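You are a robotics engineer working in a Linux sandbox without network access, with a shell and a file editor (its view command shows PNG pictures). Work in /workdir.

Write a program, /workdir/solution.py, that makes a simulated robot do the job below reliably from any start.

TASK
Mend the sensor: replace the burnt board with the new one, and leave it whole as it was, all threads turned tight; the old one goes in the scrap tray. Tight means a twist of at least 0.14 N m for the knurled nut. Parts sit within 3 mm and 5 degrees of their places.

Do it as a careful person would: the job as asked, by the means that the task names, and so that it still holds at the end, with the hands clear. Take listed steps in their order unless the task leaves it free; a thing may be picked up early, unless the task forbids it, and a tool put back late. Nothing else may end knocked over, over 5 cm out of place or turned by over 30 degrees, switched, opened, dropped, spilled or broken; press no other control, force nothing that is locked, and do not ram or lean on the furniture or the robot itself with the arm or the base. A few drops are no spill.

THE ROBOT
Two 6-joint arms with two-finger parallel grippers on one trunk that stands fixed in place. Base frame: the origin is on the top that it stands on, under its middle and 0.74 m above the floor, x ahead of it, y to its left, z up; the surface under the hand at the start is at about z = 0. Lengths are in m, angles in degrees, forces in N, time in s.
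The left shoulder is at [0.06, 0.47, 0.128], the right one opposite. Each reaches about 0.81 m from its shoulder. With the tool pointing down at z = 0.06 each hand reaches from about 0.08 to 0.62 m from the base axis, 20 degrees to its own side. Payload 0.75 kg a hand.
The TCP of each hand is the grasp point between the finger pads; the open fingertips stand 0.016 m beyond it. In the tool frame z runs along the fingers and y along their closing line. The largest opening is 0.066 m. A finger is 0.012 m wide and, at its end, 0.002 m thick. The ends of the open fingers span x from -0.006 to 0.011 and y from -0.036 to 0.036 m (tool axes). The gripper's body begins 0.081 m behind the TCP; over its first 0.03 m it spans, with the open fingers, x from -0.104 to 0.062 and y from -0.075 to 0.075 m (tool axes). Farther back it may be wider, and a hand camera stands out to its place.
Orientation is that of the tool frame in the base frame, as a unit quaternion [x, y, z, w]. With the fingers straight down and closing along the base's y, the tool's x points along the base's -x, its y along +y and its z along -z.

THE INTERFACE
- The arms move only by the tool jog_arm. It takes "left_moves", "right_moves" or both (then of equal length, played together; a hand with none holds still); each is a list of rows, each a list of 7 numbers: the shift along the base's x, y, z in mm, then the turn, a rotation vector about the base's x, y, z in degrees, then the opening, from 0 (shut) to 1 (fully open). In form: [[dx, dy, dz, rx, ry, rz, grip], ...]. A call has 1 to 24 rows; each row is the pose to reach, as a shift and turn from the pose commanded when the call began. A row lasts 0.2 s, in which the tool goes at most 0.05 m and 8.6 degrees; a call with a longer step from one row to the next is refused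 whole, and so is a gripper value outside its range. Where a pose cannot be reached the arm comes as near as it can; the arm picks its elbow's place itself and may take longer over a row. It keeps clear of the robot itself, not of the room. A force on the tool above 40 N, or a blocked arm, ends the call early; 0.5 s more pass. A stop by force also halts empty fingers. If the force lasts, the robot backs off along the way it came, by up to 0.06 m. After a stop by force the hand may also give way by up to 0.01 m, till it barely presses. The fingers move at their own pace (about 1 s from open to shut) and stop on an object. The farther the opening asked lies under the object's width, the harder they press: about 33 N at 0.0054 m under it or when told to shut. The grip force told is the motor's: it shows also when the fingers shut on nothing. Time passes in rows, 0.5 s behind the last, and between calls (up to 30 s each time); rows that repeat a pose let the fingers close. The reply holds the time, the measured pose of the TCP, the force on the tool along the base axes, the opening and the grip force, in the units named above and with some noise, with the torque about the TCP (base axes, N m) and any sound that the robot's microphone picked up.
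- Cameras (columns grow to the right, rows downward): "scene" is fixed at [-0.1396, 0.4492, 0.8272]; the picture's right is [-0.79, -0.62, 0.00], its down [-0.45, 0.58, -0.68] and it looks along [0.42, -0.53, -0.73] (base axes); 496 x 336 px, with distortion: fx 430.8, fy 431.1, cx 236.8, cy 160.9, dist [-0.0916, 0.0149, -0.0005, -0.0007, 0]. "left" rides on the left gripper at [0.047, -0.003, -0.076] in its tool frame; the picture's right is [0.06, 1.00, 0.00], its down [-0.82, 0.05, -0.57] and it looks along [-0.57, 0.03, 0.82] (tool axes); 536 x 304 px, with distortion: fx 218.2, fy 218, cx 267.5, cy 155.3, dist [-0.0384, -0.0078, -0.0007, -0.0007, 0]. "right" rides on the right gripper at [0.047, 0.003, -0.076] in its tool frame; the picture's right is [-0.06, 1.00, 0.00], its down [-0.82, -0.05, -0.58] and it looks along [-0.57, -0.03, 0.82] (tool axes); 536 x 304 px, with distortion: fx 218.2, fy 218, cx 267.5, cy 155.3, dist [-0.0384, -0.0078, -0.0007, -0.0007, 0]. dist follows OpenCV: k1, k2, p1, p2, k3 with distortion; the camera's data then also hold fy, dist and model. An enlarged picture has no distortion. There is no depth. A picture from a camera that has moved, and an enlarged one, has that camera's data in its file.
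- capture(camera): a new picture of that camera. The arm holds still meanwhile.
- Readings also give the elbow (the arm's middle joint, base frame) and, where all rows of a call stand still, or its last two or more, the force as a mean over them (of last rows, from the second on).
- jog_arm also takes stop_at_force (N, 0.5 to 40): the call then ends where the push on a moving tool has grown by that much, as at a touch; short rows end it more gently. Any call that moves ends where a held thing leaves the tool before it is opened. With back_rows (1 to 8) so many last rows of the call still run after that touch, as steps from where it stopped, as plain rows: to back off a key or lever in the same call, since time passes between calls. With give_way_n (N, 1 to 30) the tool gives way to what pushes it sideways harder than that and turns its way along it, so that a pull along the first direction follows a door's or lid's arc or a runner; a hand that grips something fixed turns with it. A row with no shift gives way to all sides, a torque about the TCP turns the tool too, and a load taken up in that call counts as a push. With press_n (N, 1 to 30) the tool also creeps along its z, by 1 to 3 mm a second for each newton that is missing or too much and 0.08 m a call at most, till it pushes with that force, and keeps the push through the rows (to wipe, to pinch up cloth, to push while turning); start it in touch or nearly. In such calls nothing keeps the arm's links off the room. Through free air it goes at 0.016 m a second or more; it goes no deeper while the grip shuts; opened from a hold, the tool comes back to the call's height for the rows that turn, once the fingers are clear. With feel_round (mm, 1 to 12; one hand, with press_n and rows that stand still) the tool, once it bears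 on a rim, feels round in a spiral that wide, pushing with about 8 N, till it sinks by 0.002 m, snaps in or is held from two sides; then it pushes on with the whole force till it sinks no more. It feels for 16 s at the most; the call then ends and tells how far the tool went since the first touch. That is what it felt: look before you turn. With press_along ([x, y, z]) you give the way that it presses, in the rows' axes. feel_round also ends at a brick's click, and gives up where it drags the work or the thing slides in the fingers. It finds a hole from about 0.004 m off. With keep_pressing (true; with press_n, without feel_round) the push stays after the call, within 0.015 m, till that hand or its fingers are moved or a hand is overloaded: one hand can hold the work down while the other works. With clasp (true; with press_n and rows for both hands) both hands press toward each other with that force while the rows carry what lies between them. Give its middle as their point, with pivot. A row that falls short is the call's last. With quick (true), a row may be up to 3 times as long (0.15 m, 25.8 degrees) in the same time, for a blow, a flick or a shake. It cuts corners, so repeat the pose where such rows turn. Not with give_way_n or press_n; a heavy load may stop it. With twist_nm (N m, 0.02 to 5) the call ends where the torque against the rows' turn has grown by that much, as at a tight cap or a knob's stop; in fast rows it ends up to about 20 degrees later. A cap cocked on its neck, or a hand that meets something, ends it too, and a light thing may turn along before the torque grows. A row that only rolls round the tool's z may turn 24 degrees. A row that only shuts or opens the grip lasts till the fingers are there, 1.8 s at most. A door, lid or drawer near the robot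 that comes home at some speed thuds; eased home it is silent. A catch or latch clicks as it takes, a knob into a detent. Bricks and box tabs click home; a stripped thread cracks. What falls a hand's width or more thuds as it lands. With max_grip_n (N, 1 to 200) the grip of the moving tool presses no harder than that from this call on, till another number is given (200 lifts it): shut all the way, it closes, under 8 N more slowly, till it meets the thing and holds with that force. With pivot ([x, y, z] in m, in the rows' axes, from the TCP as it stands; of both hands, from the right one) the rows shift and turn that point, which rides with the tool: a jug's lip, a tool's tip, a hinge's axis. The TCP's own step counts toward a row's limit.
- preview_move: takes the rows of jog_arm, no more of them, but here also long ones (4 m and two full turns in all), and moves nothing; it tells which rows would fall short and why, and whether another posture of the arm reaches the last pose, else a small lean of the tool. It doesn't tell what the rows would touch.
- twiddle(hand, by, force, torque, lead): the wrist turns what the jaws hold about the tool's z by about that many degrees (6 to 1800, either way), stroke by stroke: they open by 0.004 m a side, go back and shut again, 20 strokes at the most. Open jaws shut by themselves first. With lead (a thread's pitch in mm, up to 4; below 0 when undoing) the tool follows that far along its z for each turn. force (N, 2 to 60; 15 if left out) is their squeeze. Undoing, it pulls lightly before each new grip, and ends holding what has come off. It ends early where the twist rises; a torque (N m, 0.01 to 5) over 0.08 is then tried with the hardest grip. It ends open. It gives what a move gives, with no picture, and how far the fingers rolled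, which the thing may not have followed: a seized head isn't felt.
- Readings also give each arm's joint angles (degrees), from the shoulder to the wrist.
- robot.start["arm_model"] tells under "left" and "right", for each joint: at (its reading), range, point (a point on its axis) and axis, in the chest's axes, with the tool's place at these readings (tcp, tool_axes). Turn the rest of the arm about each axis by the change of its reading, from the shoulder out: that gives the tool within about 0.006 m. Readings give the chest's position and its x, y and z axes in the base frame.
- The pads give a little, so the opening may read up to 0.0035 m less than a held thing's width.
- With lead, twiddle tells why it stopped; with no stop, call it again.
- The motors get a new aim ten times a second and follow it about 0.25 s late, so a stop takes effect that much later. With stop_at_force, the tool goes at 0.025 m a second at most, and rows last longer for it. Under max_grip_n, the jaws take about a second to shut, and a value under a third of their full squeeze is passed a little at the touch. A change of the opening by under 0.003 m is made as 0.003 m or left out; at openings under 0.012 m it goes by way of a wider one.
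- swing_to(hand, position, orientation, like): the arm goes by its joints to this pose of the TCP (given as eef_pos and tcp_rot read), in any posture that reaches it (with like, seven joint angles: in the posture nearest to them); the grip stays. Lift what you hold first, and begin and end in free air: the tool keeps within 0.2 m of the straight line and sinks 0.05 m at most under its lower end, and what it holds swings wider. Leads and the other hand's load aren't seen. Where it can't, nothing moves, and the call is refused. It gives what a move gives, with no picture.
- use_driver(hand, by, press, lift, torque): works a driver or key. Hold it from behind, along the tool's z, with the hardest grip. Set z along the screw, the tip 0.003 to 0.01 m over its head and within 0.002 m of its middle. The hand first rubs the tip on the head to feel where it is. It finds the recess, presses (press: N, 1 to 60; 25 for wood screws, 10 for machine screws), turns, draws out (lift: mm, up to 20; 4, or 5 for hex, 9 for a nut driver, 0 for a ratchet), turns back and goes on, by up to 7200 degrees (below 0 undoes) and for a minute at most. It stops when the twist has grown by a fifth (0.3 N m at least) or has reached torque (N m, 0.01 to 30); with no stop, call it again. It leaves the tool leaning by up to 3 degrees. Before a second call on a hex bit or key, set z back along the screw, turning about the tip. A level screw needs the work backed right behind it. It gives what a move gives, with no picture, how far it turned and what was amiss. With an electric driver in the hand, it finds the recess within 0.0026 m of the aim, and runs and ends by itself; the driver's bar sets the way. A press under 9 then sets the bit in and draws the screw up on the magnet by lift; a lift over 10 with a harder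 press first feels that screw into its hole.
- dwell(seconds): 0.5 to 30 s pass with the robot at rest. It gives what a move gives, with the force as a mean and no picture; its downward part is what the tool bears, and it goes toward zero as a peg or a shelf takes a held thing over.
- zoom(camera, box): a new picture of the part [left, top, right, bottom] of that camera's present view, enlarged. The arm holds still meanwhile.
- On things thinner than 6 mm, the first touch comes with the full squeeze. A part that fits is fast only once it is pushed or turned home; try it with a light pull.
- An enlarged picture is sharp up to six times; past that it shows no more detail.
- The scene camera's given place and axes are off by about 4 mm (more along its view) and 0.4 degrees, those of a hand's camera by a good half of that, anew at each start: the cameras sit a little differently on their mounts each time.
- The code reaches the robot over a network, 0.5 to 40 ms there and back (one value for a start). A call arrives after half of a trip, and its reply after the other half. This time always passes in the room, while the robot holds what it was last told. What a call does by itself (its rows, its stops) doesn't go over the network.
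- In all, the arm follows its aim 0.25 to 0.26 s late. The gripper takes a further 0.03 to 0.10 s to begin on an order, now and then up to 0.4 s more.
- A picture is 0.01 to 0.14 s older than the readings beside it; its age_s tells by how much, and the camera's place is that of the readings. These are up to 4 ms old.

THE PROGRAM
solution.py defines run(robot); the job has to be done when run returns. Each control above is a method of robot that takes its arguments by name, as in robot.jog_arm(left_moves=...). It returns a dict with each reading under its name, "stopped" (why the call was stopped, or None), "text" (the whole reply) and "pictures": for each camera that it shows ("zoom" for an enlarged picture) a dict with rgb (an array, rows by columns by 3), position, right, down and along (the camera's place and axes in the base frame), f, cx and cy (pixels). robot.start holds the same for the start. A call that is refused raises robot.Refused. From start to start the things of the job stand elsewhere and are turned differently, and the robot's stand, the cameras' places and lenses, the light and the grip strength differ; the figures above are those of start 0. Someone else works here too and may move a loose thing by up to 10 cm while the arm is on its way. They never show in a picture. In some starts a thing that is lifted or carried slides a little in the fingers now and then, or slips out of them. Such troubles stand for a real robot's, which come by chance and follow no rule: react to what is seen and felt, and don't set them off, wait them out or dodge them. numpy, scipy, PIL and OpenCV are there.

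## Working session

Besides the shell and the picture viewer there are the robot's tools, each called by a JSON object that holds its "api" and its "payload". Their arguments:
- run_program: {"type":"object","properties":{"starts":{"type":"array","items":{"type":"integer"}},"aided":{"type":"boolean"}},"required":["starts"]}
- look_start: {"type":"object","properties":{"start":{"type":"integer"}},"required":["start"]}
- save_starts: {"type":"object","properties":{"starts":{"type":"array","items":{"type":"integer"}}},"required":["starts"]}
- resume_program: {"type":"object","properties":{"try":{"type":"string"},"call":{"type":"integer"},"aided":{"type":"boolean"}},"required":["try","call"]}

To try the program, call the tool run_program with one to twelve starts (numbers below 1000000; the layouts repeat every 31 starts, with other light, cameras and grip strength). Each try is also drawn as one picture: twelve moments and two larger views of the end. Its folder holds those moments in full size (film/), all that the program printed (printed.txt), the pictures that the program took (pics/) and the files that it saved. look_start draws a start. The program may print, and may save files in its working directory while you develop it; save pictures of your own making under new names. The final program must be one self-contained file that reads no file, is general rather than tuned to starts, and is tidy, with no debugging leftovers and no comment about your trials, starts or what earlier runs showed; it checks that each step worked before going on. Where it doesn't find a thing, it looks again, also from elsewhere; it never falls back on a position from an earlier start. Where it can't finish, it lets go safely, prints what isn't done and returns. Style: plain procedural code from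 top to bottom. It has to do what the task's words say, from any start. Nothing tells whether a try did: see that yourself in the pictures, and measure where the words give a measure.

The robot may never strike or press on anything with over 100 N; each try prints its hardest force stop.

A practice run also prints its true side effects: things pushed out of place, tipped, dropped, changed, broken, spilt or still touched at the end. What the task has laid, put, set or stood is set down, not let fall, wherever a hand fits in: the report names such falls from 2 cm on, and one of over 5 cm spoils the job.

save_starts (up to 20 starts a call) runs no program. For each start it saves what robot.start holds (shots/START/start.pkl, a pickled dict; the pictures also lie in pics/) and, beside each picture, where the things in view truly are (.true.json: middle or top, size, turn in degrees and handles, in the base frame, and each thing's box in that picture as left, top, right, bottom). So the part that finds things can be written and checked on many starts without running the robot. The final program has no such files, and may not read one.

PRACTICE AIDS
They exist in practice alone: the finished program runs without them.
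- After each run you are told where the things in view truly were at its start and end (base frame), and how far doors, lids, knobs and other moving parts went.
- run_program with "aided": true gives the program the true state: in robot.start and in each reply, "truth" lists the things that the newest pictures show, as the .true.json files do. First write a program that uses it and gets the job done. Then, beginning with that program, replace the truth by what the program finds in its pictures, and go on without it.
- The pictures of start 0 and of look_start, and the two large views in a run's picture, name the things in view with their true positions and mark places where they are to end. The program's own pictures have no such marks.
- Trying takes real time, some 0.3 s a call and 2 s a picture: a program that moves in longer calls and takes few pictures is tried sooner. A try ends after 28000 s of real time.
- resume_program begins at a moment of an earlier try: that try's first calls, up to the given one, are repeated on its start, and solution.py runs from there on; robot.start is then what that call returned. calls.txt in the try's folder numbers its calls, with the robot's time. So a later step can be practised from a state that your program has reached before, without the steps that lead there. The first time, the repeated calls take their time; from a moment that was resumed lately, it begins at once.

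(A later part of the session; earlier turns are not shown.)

View /workdir/m.png

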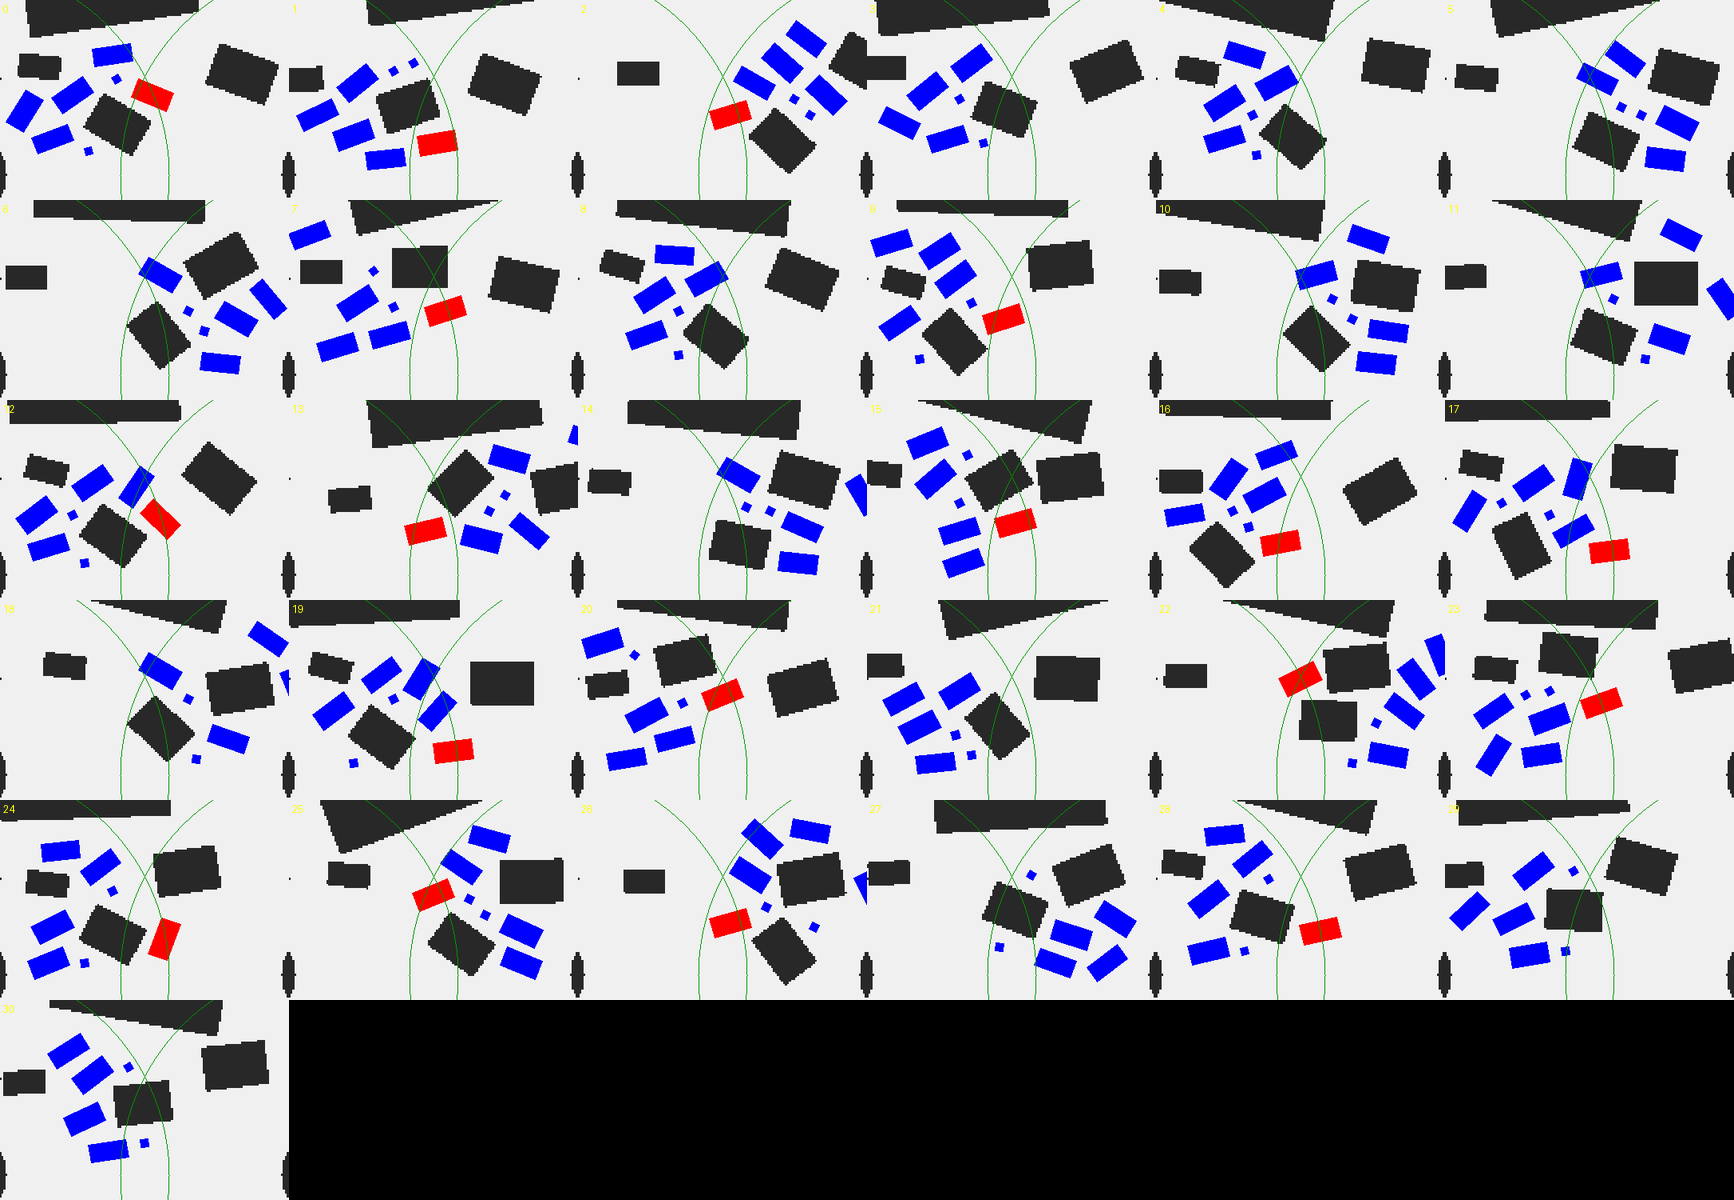

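{"api": "run_program", "payload": {"starts": [0,7,16,29,13,23,2,9,17,20,22,25], "aided": true}}

```text
start 0: the program ran to its end; ended at 1061 s after 932 calls; force stops 0; side effects: none; picture: runs/022_start0/film.png
truly, at the start (base frame, m): sensor base middle [0.186, 0.066, 0.041], turned -121.0 degrees; board middle [0.33, 0.262, 0.008], turned -96.0 degrees; lamp frame middle [0.186, 0.066, 0.036], turned -121.0 degrees; acrylic window middle [0.186, 0.066, 0.047], turned -121.0 degrees; gel carrier middle [0.186, 0.066, 0.06], turned -121.0 degrees; sensor bezel middle [0.186, 0.066, 0.063], turned -121.0 degrees; knurled nut middle [0.205, 0.098, 0.073], turned -121.0 degrees; knurled nut middle [0.166, 0.033, 0.073], turned -121.0 degrees; burnt board middle [0.186, 0.066, 0.028], turned -121.0 degrees; scrap top [0.312, -0.246, 0.004], turned -110.0 degrees; touch sensor leaflet middle [0.534, 0.088, 0.133], turned -81.0 degrees; scrap tray middle [0.312, -0.246, 0.013], turned -110.0 degrees; backdrop cloth middle [0.324, 0.508, 0.02], its own corners [[0.223, 0.583, 0.005], [0.269, 0.487, 0.001], [0.374, 0.417, 0.001], [0.364, 0.628, 0.001]], 28% lying open
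truly, at the end (base frame, m): sensor base middle [0.185, 0.066, 0.041], turned -121.0 degrees; board middle [0.185, 0.067, 0.027], turned -120.0 degrees; lamp frame middle [0.185, 0.065, 0.036], turned -121.0 degrees; acrylic window middle [0.186, 0.066, 0.047], turned -121.0 degrees; gel carrier middle [0.185, 0.065, 0.06], turned -121.0 degrees; sensor bezel middle [0.185, 0.065, 0.063], turned -121.0 degrees; knurled nut middle [0.205, 0.099, 0.073], turned 97.0 degrees; knurled nut middle [0.166, 0.033, 0.073], turned 143.0 degrees; burnt board middle [0.313, -0.248, 0.012], turned -111.0 degrees; scrap top [0.312, -0.246, 0.004], turned -110.0 degrees; backdrop cloth middle [0.324, 0.508, 0.02], its own corners [[0.223, 0.583, 0.005], [0.269, 0.487, 0.001], [0.374, 0.417, 0.001], [0.364, 0.628, 0.001]], 28% lying open; scrap tray middle [0.312, -0.246, 0.013], turned -110.0 degrees
Trying again: the gel carrier slipped from the fingers
Trying again: it can't be seen how the near nut sits in the fingers
The sensor is mended, both nuts are tight and the burnt board is in the scrap tray.

start 7: the program ran to its end; ended at 589 s after 426 calls; force stops 0; side effects: none; picture: runs/022_start7/film.png
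truly, at the start (base frame, m): sensor base middle [0.329, 0.032, 0.041], turned -89.0 degrees; board middle [0.318, 0.279, 0.008], turned -88.0 degrees; lamp frame middle [0.329, 0.032, 0.036], turned -89.0 degrees; acrylic window middle [0.329, 0.032, 0.047], turned -89.0 degrees; gel carrier middle [0.329, 0.032, 0.06], turned -89.0 degrees; sensor bezel middle [0.329, 0.032, 0.063], turned -89.0 degrees; knurled nut middle [0.329, 0.07, 0.073], turned -89.0 degrees; knurled nut middle [0.33, -0.006, 0.073], turned -89.0 degrees; burnt board middle [0.329, 0.032, 0.028], turned -89.0 degrees; scrap top [0.286, -0.228, 0.004], turned -104.0 degrees; touch sensor leaflet middle [0.557, 0.004, 0.133], turned -76.0 degrees; scrap tray middle [0.286, -0.228, 0.013], turned -104.0 degrees; backdrop cloth middle [0.324, 0.458, 0.02], its own corners [[0.223, 0.533, 0.005], [0.269, 0.437, 0.001], [0.374, 0.367, 0.001], [0.364, 0.578, 0.001]], 28% lying open
truly, at the end (base frame, m): sensor base middle [0.325, -0.026, 0.041], turned 81.0 degrees; board middle [0.318, 0.279, 0.008], turned -88.0 degrees; lamp frame middle [0.324, -0.027, 0.036], turned 81.0 degrees; acrylic window middle [0.325, -0.027, 0.047], turned 81.0 degrees; gel carrier middle [0.325, -0.027, 0.061], turned 81.0 degrees; sensor bezel middle [0.325, -0.026, 0.063], turned 81.0 degrees; knurled nut middle [0.329, 0.15, 0.007], turned -116.0 degrees; knurled nut middle [0.331, 0.011, 0.075], turned 23.0 degrees; burnt board middle [0.324, -0.027, 0.028], turned 81.0 degrees; scrap top [0.286, -0.228, 0.004], turned -104.0 degrees; backdrop cloth middle [0.324, 0.458, 0.02], its own corners [[0.223, 0.533, 0.005], [0.269, 0.437, 0.001], [0.374, 0.367, 0.001], [0.364, 0.578, 0.001]], 28% lying open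; scrap tray middle [0.286, -0.228, 0.013], turned -104.0 degrees
Trying again: the sensor no longer stands where it did
Trying again: a place is out of the left arm's reach
Trying again: the far nut is not where it was
Trying again: the far nut is not where it was
Trying again: the far nut is not where it was
Trying again: the far nut is not where it was
Trying again: the far nut is not where it was
Stopped (too many mishaps). Not done: take the far nut off; take the bezel off; take the gel carrier off; take the window off; take the lamp frame off; put the burnt board in the scrap tray; put the new board on; put the lamp frame on; put the window on; put the gel carrier on; put the bezel on; screw the near nut on; screw the far nut on; check that the near nut has stayed tight.

start 16: the program ran to its end; ended at 1022 s after 830 calls; force stops 0; side effects: none; picture: runs/022_start16/film.png
truly, at the start (base frame, m): sensor base middle [0.11, 0.196, 0.041], turned -137.0 degrees; board middle [0.294, 0.298, 0.008], turned -90.0 degrees; lamp frame middle [0.11, 0.196, 0.036], turned -137.0 degrees; acrylic window middle [0.11, 0.196, 0.047], turned -137.0 degrees; gel carrier middle [0.11, 0.196, 0.06], turned -137.0 degrees; sensor bezel middle [0.11, 0.196, 0.063], turned -137.0 degrees; knurled nut middle [0.138, 0.222, 0.073], turned -137.0 degrees; knurled nut middle [0.083, 0.17, 0.073], turned -137.0 degrees; burnt board middle [0.11, 0.196, 0.028], turned -137.0 degrees; scrap top [0.268, -0.2, 0.004], turned -60.0 degrees; scrap tray middle [0.268, -0.2, 0.013], turned -60.0 degrees; backdrop cloth middle [0.324, 0.508, 0.02], its own corners [[0.223, 0.583, 0.005], [0.269, 0.487, 0.001], [0.374, 0.417, 0.001], [0.364, 0.628,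 0.001]], 28% lying open; touch sensor leaflet middle [0.554, 0.133, 0.133], turned -92.0 degrees
truly, at the end (base frame, m): sensor base middle [0.11, 0.197, 0.041], turned -136.0 degrees; board middle [0.109, 0.197, 0.027], turned -136.0 degrees; lamp frame middle [0.11, 0.196, 0.036], turned -136.0 degrees; acrylic window middle [0.11, 0.196, 0.047], turned -136.0 degrees; gel carrier middle [0.111, 0.197, 0.06], turned -136.0 degrees; sensor bezel middle [0.11, 0.197, 0.063], turned -136.0 degrees; knurled nut middle [0.137, 0.224, 0.073], turned 104.0 degrees; knurled nut middle [0.083, 0.171, 0.073], turned 90.0 degrees; burnt board middle [0.267, -0.2, 0.012], turned -60.0 degrees; scrap top [0.268, -0.2, 0.004], turned -60.0 degrees; backdrop cloth middle [0.324, 0.508, 0.02], its own corners [[0.223, 0.583, 0.005], [0.269, 0.487, 0.001], [0.374, 0.417, 0.001], [0.364, 0.628, 0.001]], 28% lying open; scrap tray middle [0.268, -0.2, 0.013], turned -60.0 degrees
The sensor is mended, both nuts are tight and the burnt board is in the scrap tray.

start 29: the program ran to its end; ended at 986 s after 842 calls; force stops 0; side effects: none; picture: runs/022_start29/film.png
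truly, at the start (base frame, m): sensor base middle [0.221, 0.038, 0.041], turned -93.0 degrees; board middle [0.309, 0.316, 0.008], turned -85.0 degrees; lamp frame middle [0.221, 0.038, 0.036], turned -93.0 degrees; acrylic window middle [0.221, 0.038, 0.047], turned -93.0 degrees; gel carrier middle [0.221, 0.038, 0.06], turned -93.0 degrees; sensor bezel middle [0.221, 0.038, 0.063], turned -93.0 degrees; knurled nut middle [0.224, 0.075, 0.073], turned -93.0 degrees; knurled nut middle [0.219, 0.0, 0.073], turned -93.0 degrees; burnt board middle [0.221, 0.038, 0.028], turned -93.0 degrees; scrap top [0.331, -0.131, 0.004], turned -107.0 degrees; scrap tray middle [0.331, -0.131, 0.013], turned -107.0 degrees; touch sensor leaflet middle [0.549, 0.121, 0.133], turned -85.0 degrees; backdrop cloth middle [0.324, 0.508, 0.02], its own corners [[0.223, 0.583, 0.005], [0.269, 0.487, 0.001], [0.374, 0.417, 0.001], [0.364, 0.628, 0.001]], 28% lying open
truly, at the end (base frame, m): sensor base middle [0.221, 0.038, 0.041], turned -93.0 degrees; board middle [0.221, 0.038, 0.027], turned -94.0 degrees; lamp frame middle [0.221, 0.038, 0.036], turned -94.0 degrees; acrylic window middle [0.222, 0.038, 0.047], turned -94.0 degrees; gel carrier middle [0.221, 0.038, 0.06], turned -94.0 degrees; sensor bezel middle [0.222, 0.037, 0.063], turned -94.0 degrees; knurled nut middle [0.224, 0.076, 0.073], turned -174.0 degrees; knurled nut middle [0.219, 0.0, 0.073], turned -127.0 degrees; burnt board middle [0.331, -0.129, 0.012], turned -107.0 degrees; scrap top [0.331, -0.131, 0.004], turned -107.0 degrees; backdrop cloth middle [0.324, 0.508, 0.02], its own corners [[0.223, 0.583, 0.005], [0.269, 0.487, 0.001], [0.374, 0.417, 0.001], [0.364, 0.628, 0.001]], 28% lying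 open; scrap tray middle [0.331, -0.131, 0.013], turned -107.0 degrees
Trying again: the gel carrier slipped from the fingers
The sensor is mended, both nuts are tight and the burnt board is in the scrap tray.

start 13: the program ran to its end; ended at 1051 s after 884 calls; force stops 0; side effects: none; picture: runs/022_start13/film.png
truly, at the start (base frame, m): sensor base middle [0.288, -0.07, 0.041], turned -45.0 degrees; board middle [0.248, 0.208, 0.008], turned -85.0 degrees; lamp frame middle [0.288, -0.07, 0.036], turned -45.0 degrees; acrylic window middle [0.288, -0.07, 0.047], turned -45.0 degrees; gel carrier middle [0.288, -0.07, 0.06], turned -45.0 degrees; sensor bezel middle [0.288, -0.07, 0.063], turned -45.0 degrees; knurled nut middle [0.261, -0.043, 0.073], turned -45.0 degrees; knurled nut middle [0.315, -0.097, 0.073], turned -45.0 degrees; burnt board middle [0.288, -0.07, 0.028], turned -45.0 degrees; scrap top [0.279, -0.331, 0.004], turned -78.0 degrees; touch sensor leaflet middle [0.505, -0.049, 0.133], turned -82.0 degrees; scrap tray middle [0.279, -0.331, 0.013], turned -78.0 degrees; backdrop cloth middle [0.274, 0.408, 0.02], its own corners [[0.173, 0.483, 0.005], [0.219, 0.387, 0.001], [0.324, 0.317, 0.001], [0.314, 0.528, 0.001]], 28% lying open
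truly, at the end (base frame, m): sensor base middle [0.286, -0.071, 0.041], turned -43.0 degrees; board middle [0.286, -0.07, 0.027], turned -43.0 degrees; lamp frame middle [0.286, -0.07, 0.036], turned -43.0 degrees; acrylic window middle [0.287, -0.071, 0.047], turned -43.0 degrees; gel carrier middle [0.286, -0.071, 0.06], turned -44.0 degrees; sensor bezel middle [0.286, -0.071, 0.063], turned -44.0 degrees; knurled nut middle [0.259, -0.045, 0.073], turned -54.0 degrees; knurled nut middle [0.314, -0.097, 0.073], turned -24.0 degrees; burnt board middle [0.281, -0.33, 0.012], turned -78.0 degrees; scrap top [0.279, -0.331, 0.004], turned -78.0 degrees; backdrop cloth middle [0.274, 0.408, 0.02], its own corners [[0.173, 0.483, 0.005], [0.219, 0.387, 0.001], [0.324, 0.317, 0.001], [0.314, 0.528, 0.001]], 28% lying open; scrap tray middle [0.279, -0.331, 0.013], turned -78.0 degrees
The sensor is mended, both nuts are tight and the burnt board is in the scrap tray.

start 23: the program ran to its end; ended at 1189 s after 1084 calls; force stops 0; side effects: none; picture: runs/022_start23/film.png
truly, at the start (base frame, m): sensor base middle [0.359, 0.052, 0.041], turned -98.0 degrees; board middle [0.324, 0.235, 0.008], turned -97.0 degrees; lamp frame middle [0.359, 0.052, 0.036], turned -98.0 degrees; acrylic window middle [0.359, 0.052, 0.047], turned -98.0 degrees; gel carrier middle [0.359, 0.052, 0.06], turned -98.0 degrees; sensor bezel middle [0.359, 0.052, 0.063], turned -98.0 degrees; knurled nut middle [0.365, 0.089, 0.073], turned -98.0 degrees; knurled nut middle [0.354, 0.014, 0.073], turned -98.0 degrees; burnt board middle [0.359, 0.052, 0.028], turned -98.0 degrees; scrap top [0.331, -0.285, 0.004], turned -78.0 degrees; touch sensor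 leaflet middle [0.534, 0.041, 0.133], turned -93.0 degrees; scrap tray middle [0.331, -0.285, 0.013], turned -78.0 degrees; backdrop cloth middle [0.324, 0.458, 0.02], its own corners [[0.223, 0.533, 0.005], [0.269, 0.437, 0.001], [0.374, 0.367, 0.001], [0.364, 0.578, 0.001]], 28% lying open
truly, at the end (base frame, m): sensor base middle [0.354, 0.052, 0.041], turned -102.0 degrees; board middle [0.354, 0.053, 0.027], turned -102.0 degrees; lamp frame middle [0.354, 0.053, 0.036], turned -102.0 degrees; acrylic window middle [0.354, 0.053, 0.047], turned -102.0 degrees; gel carrier middle [0.354, 0.051, 0.06], turned -102.0 degrees; sensor bezel middle [0.354, 0.051, 0.063], turned -102.0 degrees; knurled nut middle [0.362, 0.089, 0.073], turned 118.0 degrees; knurled nut middle [0.346, 0.015, 0.073], turned 104.0 degrees; burnt board middle [0.332, -0.285, 0.012], turned -78.0 degrees; scrap top [0.331, -0.285, 0.004], turned -78.0 degrees; scrap tray middle [0.331, -0.285, 0.013], turned -78.0 degrees
Trying again: the bezel does not go onto the studs
The sensor is mended, both nuts are tight and the burnt board is in the scrap tray.

start 2: the program ran to its end; ended at 1203 s after 1036 calls; force stops 0; side effects: none; picture: runs/022_start2/film.png
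truly, at the start (base frame, m): sensor base middle [0.144, -0.151, 0.041], turned -133.0 degrees; board middle [0.312, 0.21, 0.008], turned -89.0 degrees; lamp frame middle [0.144, -0.151, 0.036], turned -133.0 degrees; acrylic window middle [0.144, -0.151, 0.047], turned -133.0 degrees; gel carrier middle [0.144, -0.151, 0.06], turned -133.0 degrees; sensor bezel middle [0.144, -0.151, 0.063], turned -133.0 degrees; knurled nut middle [0.171, -0.123, 0.073], turned -133.0 degrees; knurled nut middle [0.118, -0.179, 0.073], turned -133.0 degrees; burnt board middle [0.144, -0.151, 0.028], turned -133.0 degrees; scrap top [0.334, -0.361, 0.004], turned -120.0 degrees; backdrop cloth middle [0.324, 0.408, 0.02], its own corners [[0.223, 0.483, 0.005], [0.269, 0.387, 0.001], [0.374, 0.317, 0.001], [0.364, 0.528, 0.001]], 28% lying open; scrap tray middle [0.334, -0.361, 0.013], turned -120.0 degrees
truly, at the end (base frame, m): sensor base middle [0.145, -0.153, 0.041], turned -133.0 degrees; board middle [0.145, -0.152, 0.027], turned -133.0 degrees; lamp frame middle [0.146, -0.153, 0.036], turned -133.0 degrees; acrylic window middle [0.146, -0.152, 0.047], turned -133.0 degrees; gel carrier middle [0.146, -0.152, 0.06], turned -133.0 degrees; sensor bezel middle [0.145, -0.152, 0.063], turned -133.0 degrees; knurled nut middle [0.171, -0.125, 0.073], turned 119.0 degrees; knurled nut middle [0.119, -0.18, 0.073], turned 118.0 degrees; burnt board middle [0.336, -0.357, 0.012], turned -120.0 degrees; scrap top [0.334, -0.361, 0.004], turned -120.0 degrees; backdrop cloth middle [0.324, 0.408, 0.02], its own corners [[0.223, 0.483, 0.005], [0.269, 0.387, 0.001], [0.374, 0.317, 0.001], [0.364, 0.528, 0.001]], 28% lying open; scrap tray middle [0.334, -0.361, 0.013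], turned -120.0 degrees
Trying again: the near nut is not down and tight
Trying again: the near nut is not down and tight
Trying again: the near nut is not down and tight
Trying again: the near nut is not down and tight
Trying again: the near nut is not down and tight
Trying again: the near nut is not down and tight
Trying again: the near nut is not down and tight
Stopped (too many mishaps). Not done: check that the near nut has stayed tight.

start 9: the program ran to its end; ended at 838 s after 581 calls; force stops 0; side effects: gs burnt was dropped, not set down; picture: runs/022_start9/film.png
truly, at the start (base frame, m): sensor base middle [0.143, 0.142, 0.041], turned -139.0 degrees; board middle [0.29, 0.269, 0.008], turned -106.0 degrees; lamp frame middle [0.143, 0.142, 0.036], turned -139.0 degrees; acrylic window middle [0.143, 0.142, 0.047], turned -139.0 degrees; gel carrier middle [0.143, 0.142, 0.06], turned -139.0 degrees; sensor bezel middle [0.143, 0.142, 0.063], turned -139.0 degrees; knurled nut middle [0.171, 0.167, 0.073], turned -139.0 degrees; knurled nut middle [0.114, 0.117, 0.073], turned -139.0 degrees; burnt board middle [0.143, 0.142, 0.028], turned -139.0 degrees; scrap top [0.333, -0.124, 0.004], turned -83.0 degrees; backdrop cloth middle [0.324, 0.508, 0.02], its own corners [[0.223, 0.583, 0.005], [0.269, 0.487, 0.001], [0.374, 0.417, 0.001], [0.364, 0.628, 0.001]], 28% lying open; scrap tray middle [0.333, -0.124, 0.013], turned -83.0 degrees; touch sensor leaflet middle [0.562, 0.068, 0.133], turned -92.0 degrees
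truly, at the end (base frame, m): sensor base middle [0.142, 0.142, 0.041], turned -139.0 degrees; board middle [0.29, 0.269, 0.008], turned -106.0 degrees; lamp frame middle [0.215, 0.031, 0.007], turned -41.0 degrees; acrylic window middle [0.385, 0.089, 0.004], turned -110.0 degrees; gel carrier middle [0.275, 0.08, 0.01], turned -46.0 degrees; sensor bezel middle [0.294, 0.172, 0.004], turned -22.0 degrees; knurled nut middle [0.205, 0.243, 0.007], turned -174.0 degrees; knurled nut middle [0.086, 0.224, 0.007], turned -153.0 degrees; burnt board middle [0.211, 0.054, 0.022], turned -138.0 degrees; scrap top [0.333, -0.124, 0.004], turned -83.0 degrees; backdrop cloth middle [0.324, 0.508, 0.02], its own corners [[0.223, 0.583, 0.005], [0.269, 0.487, 0.001], [0.374, 0.417, 0.001], [0.364, 0.628, 0.001]], 28% lying open
Trying again: the burnt board slipped from the fingers
Trying again: the burnt board is not where it was
Trying again: the burnt board is not where it was
Trying again: the scrap tray is not where it was
Trying again: the burnt board is not where it was
Trying again: the burnt board is not where it was
Trying again: the burnt board is not where it was
Stopped (too many mishaps). Not done: put the burnt board in the scrap tray; put the new board on; put the lamp frame on; put the window on; put the gel carrier on; put the bezel on; screw the near nut on; screw the far nut on; check that the near nut has stayed tight.

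start 17: the program ran to its end; ended at 984 s after 780 calls; force stops 0; side effects: none; picture: runs/022_start17/film.png
truly, at the start (base frame, m): sensor base middle [0.133, 0.17, 0.041], turned -154.0 degrees; board middle [0.333, 0.27, 0.008], turned -102.0 degrees; lamp frame middle [0.133, 0.17, 0.036], turned -154.0 degrees; acrylic window middle [0.133, 0.17, 0.047], turned -154.0 degrees; gel carrier middle [0.133, 0.17, 0.06], turned -154.0 degrees; sensor bezel middle [0.133, 0.17, 0.063], turned -154.0 degrees; knurled nut middle [0.168, 0.186, 0.073], turned -154.0 degrees; knurled nut middle [0.099, 0.153, 0.073], turned -154.0 degrees; burnt board middle [0.133, 0.17, 0.028], turned -154.0 degrees; scrap top [0.325, -0.137, 0.004], turned -95.0 degrees; backdrop cloth middle [0.324, 0.508, 0.02], its own corners [[0.223, 0.583, 0.005], [0.269, 0.487, 0.001], [0.374, 0.417, 0.001], [0.364, 0.628, 0.001]], 28% lying open; touch sensor leaflet middle [0.548, 0.166, 0.133], turned -89.0 degrees; scrap tray middle [0.325, -0.137, 0.013], turned -95.0 degrees
truly, at the end (base frame, m): sensor base middle [0.132, 0.171, 0.041], turned -155.0 degrees; board middle [0.133, 0.172, 0.027], turned -155.0 degrees; lamp frame middle [0.131, 0.171, 0.036], turned -155.0 degrees; acrylic window middle [0.132, 0.171, 0.047], turned -155.0 degrees; gel carrier middle [0.132, 0.171, 0.06], turned -155.0 degrees; sensor bezel middle [0.133, 0.171, 0.063], turned -155.0 degrees; knurled nut middle [0.167, 0.187, 0.073], turned 36.0 degrees; knurled nut middle [0.098, 0.155, 0.073], turned 60.0 degrees; burnt board middle [0.327, -0.135, 0.012], turned -95.0 degrees; scrap top [0.325, -0.136, 0.004], turned -95.0 degrees; backdrop cloth middle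 [0.324, 0.508, 0.02], its own corners [[0.223, 0.583, 0.005], [0.269, 0.487, 0.001], [0.374, 0.417, 0.001], [0.364, 0.628, 0.001]], 28% lying open; scrap tray middle [0.325, -0.136, 0.013], turned -95.0 degrees; touch sensor leaflet middle [0.548, 0.166, 0.133], turned -89.0 degrees
The sensor is mended, both nuts are tight and the burnt board is in the scrap tray.

start 20: the program ran to its end; ended at 1080 s after 919 calls; force stops 0; side effects: none; picture: runs/022_start20/film.png
truly, at the start (base frame, m): sensor base middle [0.345, 0.093, 0.041], turned -76.0 degrees; board middle [0.285, 0.286, 0.008], turned -82.0 degrees; lamp frame middle [0.345, 0.093, 0.036], turned -76.0 degrees; acrylic window middle [0.345, 0.093, 0.047], turned -76.0 degrees; gel carrier middle [0.345, 0.093, 0.06], turned -76.0 degrees; sensor bezel middle [0.345, 0.093, 0.063], turned -76.0 degrees; knurled nut middle [0.336, 0.13, 0.073], turned -76.0 degrees; knurled nut middle [0.354, 0.057, 0.073], turned -76.0 degrees; burnt board middle [0.345, 0.093, 0.028], turned -76.0 degrees; scrap top [0.277, -0.201, 0.004], turned -74.0 degrees; touch sensor leaflet middle [0.548, 0.039, 0.133], turned -98.0 degrees; scrap tray middle [0.277, -0.201, 0.013], turned -74.0 degrees; backdrop cloth middle [0.324, 0.508, 0.02], its own corners [[0.223, 0.583, 0.005], [0.269, 0.487, 0.001], [0.374, 0.417, 0.001], [0.364, 0.628, 0.001]], 28% lying open
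truly, at the end (base frame, m): sensor base middle [0.343, 0.094, 0.041], turned -77.0 degrees; board middle [0.342, 0.094, 0.027], turned -77.0 degrees; lamp frame middle [0.343, 0.094, 0.036], turned -77.0 degrees; acrylic window middle [0.342, 0.094, 0.047], turned -77.0 degrees; gel carrier middle [0.343, 0.093, 0.06], turned -77.0 degrees; sensor bezel middle [0.343, 0.094, 0.063], turned -77.0 degrees; knurled nut middle [0.334, 0.131, 0.073], turned 154.0 degrees; knurled nut middle [0.351, 0.057, 0.073], turned -51.0 degrees; burnt board middle [0.276, -0.2, 0.012], turned -75.0 degrees; scrap top [0.277, -0.201, 0.004], turned -74.0 degrees; backdrop cloth middle [0.324, 0.508, 0.02], its own corners [[0.223, 0.583, 0.005], [0.269, 0.487, 0.001], [0.374, 0.417, 0.001], [0.364, 0.628, 0.001]], 28% lying open; scrap tray middle [0.277, -0.201, 0.013], turned -74.0 degrees
Trying again: the fingers did not get the far nut
Trying again: the far nut does not go onto the studs
The sensor is mended, both nuts are tight and the burnt board is in the scrap tray.

start 22: the program ran to its end; ended at 1092 s after 901 calls; force stops 0; side effects: none; picture: runs/022_start22/film.png
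truly, at the start (base frame, m): sensor base middle [0.195, -0.071, 0.041], turned -93.0 degrees; board middle [0.308, 0.287, 0.008], turned -91.0 degrees; lamp frame middle [0.195, -0.071, 0.036], turned -93.0 degrees; acrylic window middle [0.195, -0.071, 0.047], turned -93.0 degrees; gel carrier middle [0.195, -0.071, 0.06], turned -93.0 degrees; sensor bezel middle [0.195, -0.071, 0.063], turned -93.0 degrees; knurled nut middle [0.197, -0.033, 0.073], turned -93.0 degrees; knurled nut middle [0.193, -0.108, 0.073], turned -93.0 degrees; burnt board middle [0.195, -0.071, 0.028], turned -93.0 degrees; scrap top [0.327, -0.144, 0.004], turned -83.0 degrees; scrap tray middle [0.327, -0.144, 0.013], turned -83.0 degrees; touch sensor leaflet middle [0.547, -0.029, 0.133], turned -103.0 degrees
truly, at the end (base frame, m): sensor base middle [0.195, -0.071, 0.041], turned -93.0 degrees; board middle [0.195, -0.07, 0.027], turned -93.0 degrees; lamp frame middle [0.195, -0.07, 0.036], turned -93.0 degrees; acrylic window middle [0.194, -0.071, 0.047], turned -93.0 degrees; gel carrier middle [0.195, -0.07, 0.06], turned -93.0 degrees; sensor bezel middle [0.195, -0.07, 0.063], turned -93.0 degrees; knurled nut middle [0.197, -0.033, 0.073], turned 161.0 degrees; knurled nut middle [0.193, -0.109, 0.073], turned -128.0 degrees; burnt board middle [0.327, -0.144, 0.012], turned -84.0 degrees; scrap top [0.327, -0.144, 0.004], turned -83.0 degrees; backdrop cloth middle [0.324, 0.508, 0.02], its own corners [[0.223, 0.583, 0.005], [0.269, 0.487, 0.001], [0.374, 0.417, 0.001], [0.364, 0.628, 0.001]], 28% lying open; scrap tray middle [0.327, -0.144, 0.013], turned -83.0 degrees
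Trying again: the new board is not where it was
The sensor is mended, both nuts are tight and the burnt board is in the scrap tray.

start 25: the program ran to its end; ended at 944 s after 771 calls; force stops 0; side effects: none; picture: runs/022_start25/film.png
truly, at the start (base frame, m): sensor base middle [0.136, -0.071, 0.041], turned -126.0 degrees; board middle [0.309, 0.211, 0.008], turned -95.0 degrees; lamp frame middle [0.136, -0.071, 0.036], turned -126.0 degrees; acrylic window middle [0.136, -0.071, 0.047], turned -126.0 degrees; gel carrier middle [0.136, -0.071, 0.06], turned -126.0 degrees; sensor bezel middle [0.136, -0.071, 0.063], turned -126.0 degrees; knurled nut middle [0.158, -0.04, 0.073], turned -126.0 degrees; knurled nut middle [0.114, -0.102, 0.073], turned -126.0 degrees; burnt board middle [0.136, -0.071, 0.028], turned -126.0 degrees; scrap top [0.293, -0.248, 0.004], turned -88.0 degrees; backdrop cloth middle [0.324, 0.408, 0.02], its own corners [[0.223, 0.483, 0.005], [0.269, 0.387, 0.001], [0.374, 0.317, 0.001], [0.364, 0.528, 0.001]], 28% lying open; scrap tray middle [0.293, -0.248, 0.013], turned -88.0 degrees; touch sensor leaflet middle [0.53, 0.067, 0.133], turned -69.0 degrees
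truly, at the end (base frame, m): sensor base middle [0.137, -0.071, 0.041], turned -126.0 degrees; board middle [0.137, -0.071, 0.027], turned -127.0 degrees; lamp frame middle [0.137, -0.071, 0.036], turned -126.0 degrees; acrylic window middle [0.137, -0.07, 0.047], turned -127.0 degrees; gel carrier middle [0.137, -0.07, 0.06], turned -127.0 degrees; sensor bezel middle [0.137, -0.07, 0.063], turned -127.0 degrees; knurled nut middle [0.159, -0.041, 0.073], turned 130.0 degrees; knurled nut middle [0.114, -0.102, 0.073], turned 150.0 degrees; burnt board middle [0.292, -0.247, 0.012], turned -89.0 degrees; scrap top [0.293, -0.248, 0.004], turned -88.0 degrees; backdrop cloth middle [0.324, 0.408, 0.02], its own corners [[0.223, 0.483, 0.005], [0.269, 0.387, 0.001], [0.374, 0.317, 0.001], [0.364, 0.528, 0.001]], 28% lying open; scrap tray middle [0.293, -0.248, 0.013], turned -88.0 degrees
The sensor is mended, both nuts are tight and the burnt board is in the scrap tray.
```

```bash
cd /workdir && ls && wc -l src/*.py && ls runs | tail -20 && cat src/10_geometry.py src/20_arm.py
```

```text
__pycache__
a1.py
a10.py
a11.py
a12.py
a13.py
a14.py
a15.py
a2.py
a3.py
a4.py
a5.py
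a6.py
a7.py
a8.py
a9.py
dev.py
e1.py
e2.py
e3.py
e4.py
e5.py
e6.py
e7.py
e8.py
e9.py
exp1.py
exp2.py
exp3.py
explib.py
kin.py
lib.py
log.py
m.png
mk.sh
mkx.sh
mont.py
old
pics
replay.py
rr.py
runs
shots
solution.py
src
start0
t1.py
t10.py
t2.py
t3.py
t4.py
t5.py
t6.py
t7.py
t8.py
t9.py
tmp
tr.pkl
v1.py
v10.py
v11.py
v12.py
v13.py
v14.py
v2.py
v3.py
v4.py
v5.py
v6.py
v7.py
v8.py
v9.py
vis0.py
vis1.py
   76 src/10_geometry.py
  223 src/20_arm.py
  304 src/30_vision.py
  165 src/40_parts.py
  311 src/50_moves.py
  307 src/60_job.py
   18 src/90_run.py
 1404 total
021_start13
021_start16
021_start23
021_start26
021_start29
021_start3
021_start5
021_start7
022_start0
022_start13
022_start16
022_start17
022_start2
022_start20
022_start22
022_start23
022_start25
022_start29
022_start7
022_start9
import cv2
import numpy as np
from numpy.linalg import inv, norm
from scipy import ndimage
from scipy.optimize import least_squares
from scipy.spatial.transform import Rotation


class Trouble(Exception):
    """A step that could not be brought about."""


class Slip(Trouble):
    """The held thing has left the fingers."""


# ---------------------------------------------------------------- poses

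def pose(shift=(0, 0, 0), turn=(0, 0, 0)):
    T = np.eye(4)
    T[:3, :3] = Rotation.from_rotvec(np.array(turn, float), degrees=True).as_matrix()
    T[:3, 3] = shift
    return T


def frame(axes, metres):
    """The pose with these three axes and this origin."""
    u, _, v = np.linalg.svd(np.array(axes, float).T)
    T = pose(np.array(metres) * 1000)
    T[:3, :3] = u @ v
    return T


def flat(x, y, z=0, yaw=0):
    return pose((x, y, z), (0, 0, yaw))


def turn_of(T):
    return Rotation.from_matrix(T[:3, :3]).as_rotvec(degrees=True)


def yaw_of(T):
    return np.degrees(np.arctan2(T[1, 0], T[0, 0]))


def tilt_of(T):
    return np.degrees(np.arccos(np.clip(T[2, 2], -1, 1)))


def levelled(T, z=None):
    return flat(T[0, 3], T[1, 3], T[2, 3] if z is None else z, yaw_of(T))


def raised(T, dz):
    return pose((0, 0, dz)) @ T


def gap(A, B):
    """Shift and turn that lead from pose A to pose B, in the common axes."""
    return np.r_[B[:3, 3] - A[:3, 3], turn_of(B @ inv(A))]


def apply(T, points):
    return np.asarray(points, float) @ T[:3, :3].T + T[:3, 3]


def wrap(angle, period=360):
    return (angle + period / 2) % period - period / 2


def box_distance(x, y, a, b, r=0):
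    """Signed distance from a rectangle with half sides a and b and corner radius r."""
    u, v = abs(x) - a + r, abs(y) - b + r
    return np.hypot(np.maximum(u, 0), np.maximum(v, 0)) + np.minimum(np.maximum(u, v), 0) - r


# ---------------------------------------------------------------- the arms

JOINTS = [0, 1, 3, 4, 5, 6]
SHOULDER = np.array([0, 1, 0, 0, 0, 0])
FRICTION = np.array([0.11, 0.65, 0.41, 0.16, 0.18, 0.17])  # how far a moving joint trails its order
YIELD = 0.0126  # degrees by which shoulder and elbow give, for each newton and each mm a degree of lever
OPENING = 66.0
TIP = 16.0  # from the TCP to the fingertips
DOWN = pose(turn=(180, 0, 0))


def new_arm(robot, side):
    start = robot.start
    model = start["arm_model"][side]
    chest = frame(start["chest axes"], start["chest position"])
    axes = np.array(model["axis"])[JOINTS] @ chest[:3, :3].T
    arm = dict(robot=robot, side=side, at=np.array(model["at"])[JOINTS],
               limits=np.array(model["range"])[JOINTS], axes=axes / norm(axes, axis=1)[:, None],
               points=apply(chest, np.array(model["point"])[JOINTS] * 1000),
               home=chest @ frame(model["tool_axes"], model["tcp"]), lens=start["pictures"][side],
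               offset=np.zeros(6), opening=OPENING, views=[], held=None, table=None, resting=False, aligned=False)
    read(arm, start)
    T = forward(arm, arm["q"])[0]
    arm["mount"] = inv(T) @ given_camera(arm["lens"])
    arm["order"] = solve(arm, flat(*T[:3, 3], 90 * round(yaw_of(T) / 90)) @ DOWN, arm["q"])
    arm["sag"] = arm["mean sag"] = arm["order"] - arm["q"]
    return arm


def forward(arm, q):
    """Tool pose and Jacobian at joint angles q."""
    T, points, axes = np.eye(4), [], []
    for point, axis, angle in zip(arm["points"], arm["axes"], np.radians(q - arm["at"])):
        points.append(T[:3, :3] @ point + T[:3, 3])
        axes.append(T[:3, :3] @ axis)
        step = np.eye(4)
        step[:3, :3] = cv2.Rodrigues(axis * angle)[0]
        step[:3, 3] = point - step[:3, :3] @ point
        T = T @ step
    T = T @ arm["home"]
    return T, np.vstack([np.radians(np.cross(axes, T[:3, 3] - np.array(points))).T, np.array(axes).T])


def solve(arm, goal, q):
    for _ in range(25):
        T, J = forward(arm, q)
        miss = gap(T, goal)
        if norm(miss) < 0.005:
            return q
        step = np.linalg.solve(J.T @ J + 1e-4 * np.eye(6), J.T @ miss)
        q = q + step * min(1, 15 / abs(step).max())
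    return None


def joints_for(arm, goal):
    """The joint readings at which the tool truly has this pose; None if it is out of reach."""
    q = arm["at"].copy()
    out = goal[:2, 3] - arm["points"][0, :2]
    was = arm["home"][:2, 3] - arm["points"][0, :2]
    swing = wrap(np.degrees(np.arctan2(out[1], out[0]) - np.arctan2(was[1], was[0])))
    q[0] += swing * np.sign(arm["axes"][0, 2])
    q[5] += wrap(yaw_of(goal) - yaw_of(arm["home"]) - swing) * np.sign(arm["axes"][5, 2])
    q = solve(arm, goal, q)
    if q is None:
        return None
    q = q - arm["offset"]
    q[5] = wrap(q[5])
    return q if np.all((q > arm["limits"][:, 0] + 3) & (q < arm["limits"][:, 1] - 3)) else None


def read(arm, reply):
    """Takes over a reply's readings; joint angles and TCP pose together are finer than either."""
    side = arm["side"]
    q = np.array(reply[side + "_joint angles"])[JOINTS]
    T, J = forward(arm, q)
    told = frame(Rotation.from_quat(reply[side + "_tcp_rot"]).as_matrix().T, reply[side + "_eef_pos"])
    arm["q"] = q + np.linalg.solve(J.T @ J + 4 * np.eye(6), J.T @ gap(T, told))
    arm["width"] = reply[side + "_grip_width"] * 1000
    arm["force"] = np.array(reply[side + "_wrist_force"])
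    arm["reply"] = reply


def tool(arm):
    return forward(arm, arm["q"] + arm["offset"])[0]


def camera(arm):
    return tool(arm) @ arm["mount"]


def slack(arm):
    """How far the order to each joint leads it; within FRICTION, the joint stays where it is."""
    return arm["order"] - arm["sag"] - arm["q"]


def play(arm, orders, opening=None, **options):
    """Gives the joints these orders in turn, as rows of jog_arm. Returns why it was stopped, if so."""
    opening = arm["opening"] = arm["opening"] if opening is None else opening
    path, last = [], arm["order"]
    for order in orders:
        change = gap(forward(arm, last)[0], forward(arm, order)[0])
        rolling = not np.any((order - last)[:5])
        count = int(abs(order - last)[5] / 23.5 if rolling else max(norm(change[:3]) / 45, norm(change[3:]) / 8)) + 1
        path += [last + (order - last) * (k + 1) / count for k in range(count)]
        last = order
    for first in range(0, len(path), 24):
        begin = forward(arm, arm["order"])[0]
        rows = [[*gap(begin, forward(arm, order)[0]).tolist(), opening / OPENING] for order in path[first:first + 24]]
        read(arm, arm["robot"].jog_arm(**{arm["side"] + "_moves": rows}, **options))
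        stopped, held = arm["reply"]["stopped"], arm["held"]
        arm["order"] = arm["q"] + arm["mean sag"] if stopped else path[first + len(rows) - 1]
        if held and arm["width"] < held["width"] - 5:
            arm["held"] = None
            raise Slip("the %s slipped from the fingers" % held["name"])
        if stopped:
            return stopped
    return None


def learn_sag(arm, before):
    """After a move through free air, each joint that moved trails its order by its friction."""
    moved = arm["q"] - before
    lead = np.where(abs(moved) > 0.4, np.sign(moved) * FRICTION, np.clip(slack(arm), -1.5 * FRICTION, 1.5 * FRICTION))
    arm["sag"] = np.where((np.arange(6) < 3) | (abs(moved) > 1) | (abs(slack(arm)) > 0.5),
                          arm["order"] - arm["q"] - lead, arm["sag"])
    arm["mean sag"] = 0.9 * arm["mean sag"] + 0.1 * arm["sag"]


def go(arm, goal, step=35.0, opening=None, free=True, **options):
    """Takes the tool along a straight line to the goal, by so many mm a row, leading each joint by its friction."""
    begin, end = arm["q"], joints_for(arm, goal)
    if end is None:
        raise Trouble("a place is out of the %s arm's reach" % arm["side"])
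    origin = tool(arm)
    way = goal[:3, 3] - origin[:3, 3]
    swing = max(norm(turn_of(goal @ inv(origin))), abs(end - begin)[5] - abs(end - begin)[0])
    count = int(1.15 * max(norm(way) / step, swing / min(6.5, step / 3))) + 1
    path = [begin]
    for share in np.arange(1, count + 1) / count:
        share -= 0.15 * np.sin(2 * np.pi * share) / (2 * np.pi)
        q = begin + share * (end - begin) + arm["offset"]
        T = forward(arm, q)[0]
        T[:3, 3] = origin[:3, 3] + share * way
        straight = solve(arm, T, q)
        path.append((q if straight is None else straight) - arm["offset"])
    lead, orders = np.clip(slack(arm), -FRICTION, FRICTION), []
    for k in range(count):
        lead = np.where(abs(path[k + 1] - path[k]) > 0.03 / count, np.sign(path[k + 1] - path[k]) * FRICTION, lead)
        orders += [q + arm["sag"] + lead for q in (path[k:k + 2] if k == 0 and step < 20 else path[k + 1:k + 2])]
    stopped = play(arm, orders, opening, **options)
    if free and not stopped:
        learn_sag(arm, path[max(0, count - 3)] if count > 3 else begin)
    return stopped


def settle(arm, goal, within=0.5, height=1.0, lean=0.8, tries=12, free=True):
    """Creeps to the goal, leaving the finest part to the wrist. Tells whether it got there."""
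    scale = np.array([within, within, height, lean, lean, within])
    for attempt in range(tries + 1):
        T, J = forward(arm, arm["q"] + arm["offset"])
        miss = gap(T, goal) / scale
        there = max(norm(miss[:2]), abs(miss[2]), norm(miss[3:5]), abs(miss[5])) < 1
        if there or attempt == tries:
            return there
        J = J / scale[:, None]
        used = np.ones(6, bool)
        for _ in range(2):
            move = np.linalg.solve((J * used).T @ (J * used) + np.diag([8, 8, 8, 1, 1, 1]), (J * used).T @ miss)
            used = abs(move) > 0.05
        way, before = np.where(abs(move) > 0.03, np.sign(move), 0), arm["q"]
        stopped = play(arm, [arm["order"] + move + way * np.maximum(0.8 * FRICTION - way * slack(arm), 0)])
        if free and not stopped:
            learn_sag(arm, before)


def swung_up(arm, goal, height):
    """The pose at this height over the goal from which the shoulder alone brings the tool there."""
    q = solve(arm, goal, arm["q"] + arm["offset"])
    if q is None:
        raise Trouble("a place is out of the %s arm's reach" % arm["side"])
    return forward(arm, q + SHOULDER * height / forward(arm, q)[1][2, 1])[0]


def swing_down(arm, depth):
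    """Lowers the tool by the shoulder alone: its way then doesn't depend on when the other joints break loose."""
    turn = -depth / forward(arm, arm["q"])[1][2, 1]
    begin = arm["order"] + SHOULDER * (np.sign(turn) * FRICTION - slack(arm))
    play(arm, [begin + SHOULDER * turn * share for share in np.linspace(0, 1, 5)])


def relax(arm):
    """Takes the strain off the joints, so that they don't creep."""
    play(arm, [arm["q"] + arm["sag"]])


def bear_down(arm, force):
    """Has shoulder and elbow press the tool down with about this force beyond their friction."""
    lever = -forward(arm, arm["q"])[1][2] * (0, 1, 1, 0, 0, 0)
    play(arm, [arm["q"] + arm["sag"] + np.sign(lever) * FRICTION + YIELD * force * lever])


def set_fingers(arm, opening, **options):
    play(arm, [arm["order"]] * 2, opening, **options)


def wrist(arm, q=None):
    """The wrist's roll; above zero is anticlockwise seen from above."""
    return (arm["q"] if q is None else q)[5] * np.sign(arm["axes"][5, 2])


def with_wrist(arm, goal, angle):
    """The goal, turned about the tool's axis so that the wrist has this roll."""
    reachable = [(turn, q) for turn in (0, 90) for q in [joints_for(arm, goal @ flat(0, 0, 0, turn))] if q is not None]
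    if not reachable:
        raise Trouble("a place is out of the %s arm's reach" % arm["side"])
    return goal @ flat(0, 0, 0, reachable[0][0] + wrist(arm, reachable[0][1]) - angle)


def roll(arm, angle, opening, step=23.0, **options):
    """Sets the fingers, then rolls the wrist alone by this angle."""
    count = int(abs(angle) / step) + 1
    change = np.array([0, 0, 0, 0, 0, angle * np.sign(arm["axes"][5, 2])])
    return play(arm, [arm["order"] + change * k / count for k in range(count + 1)], opening, **options)
```

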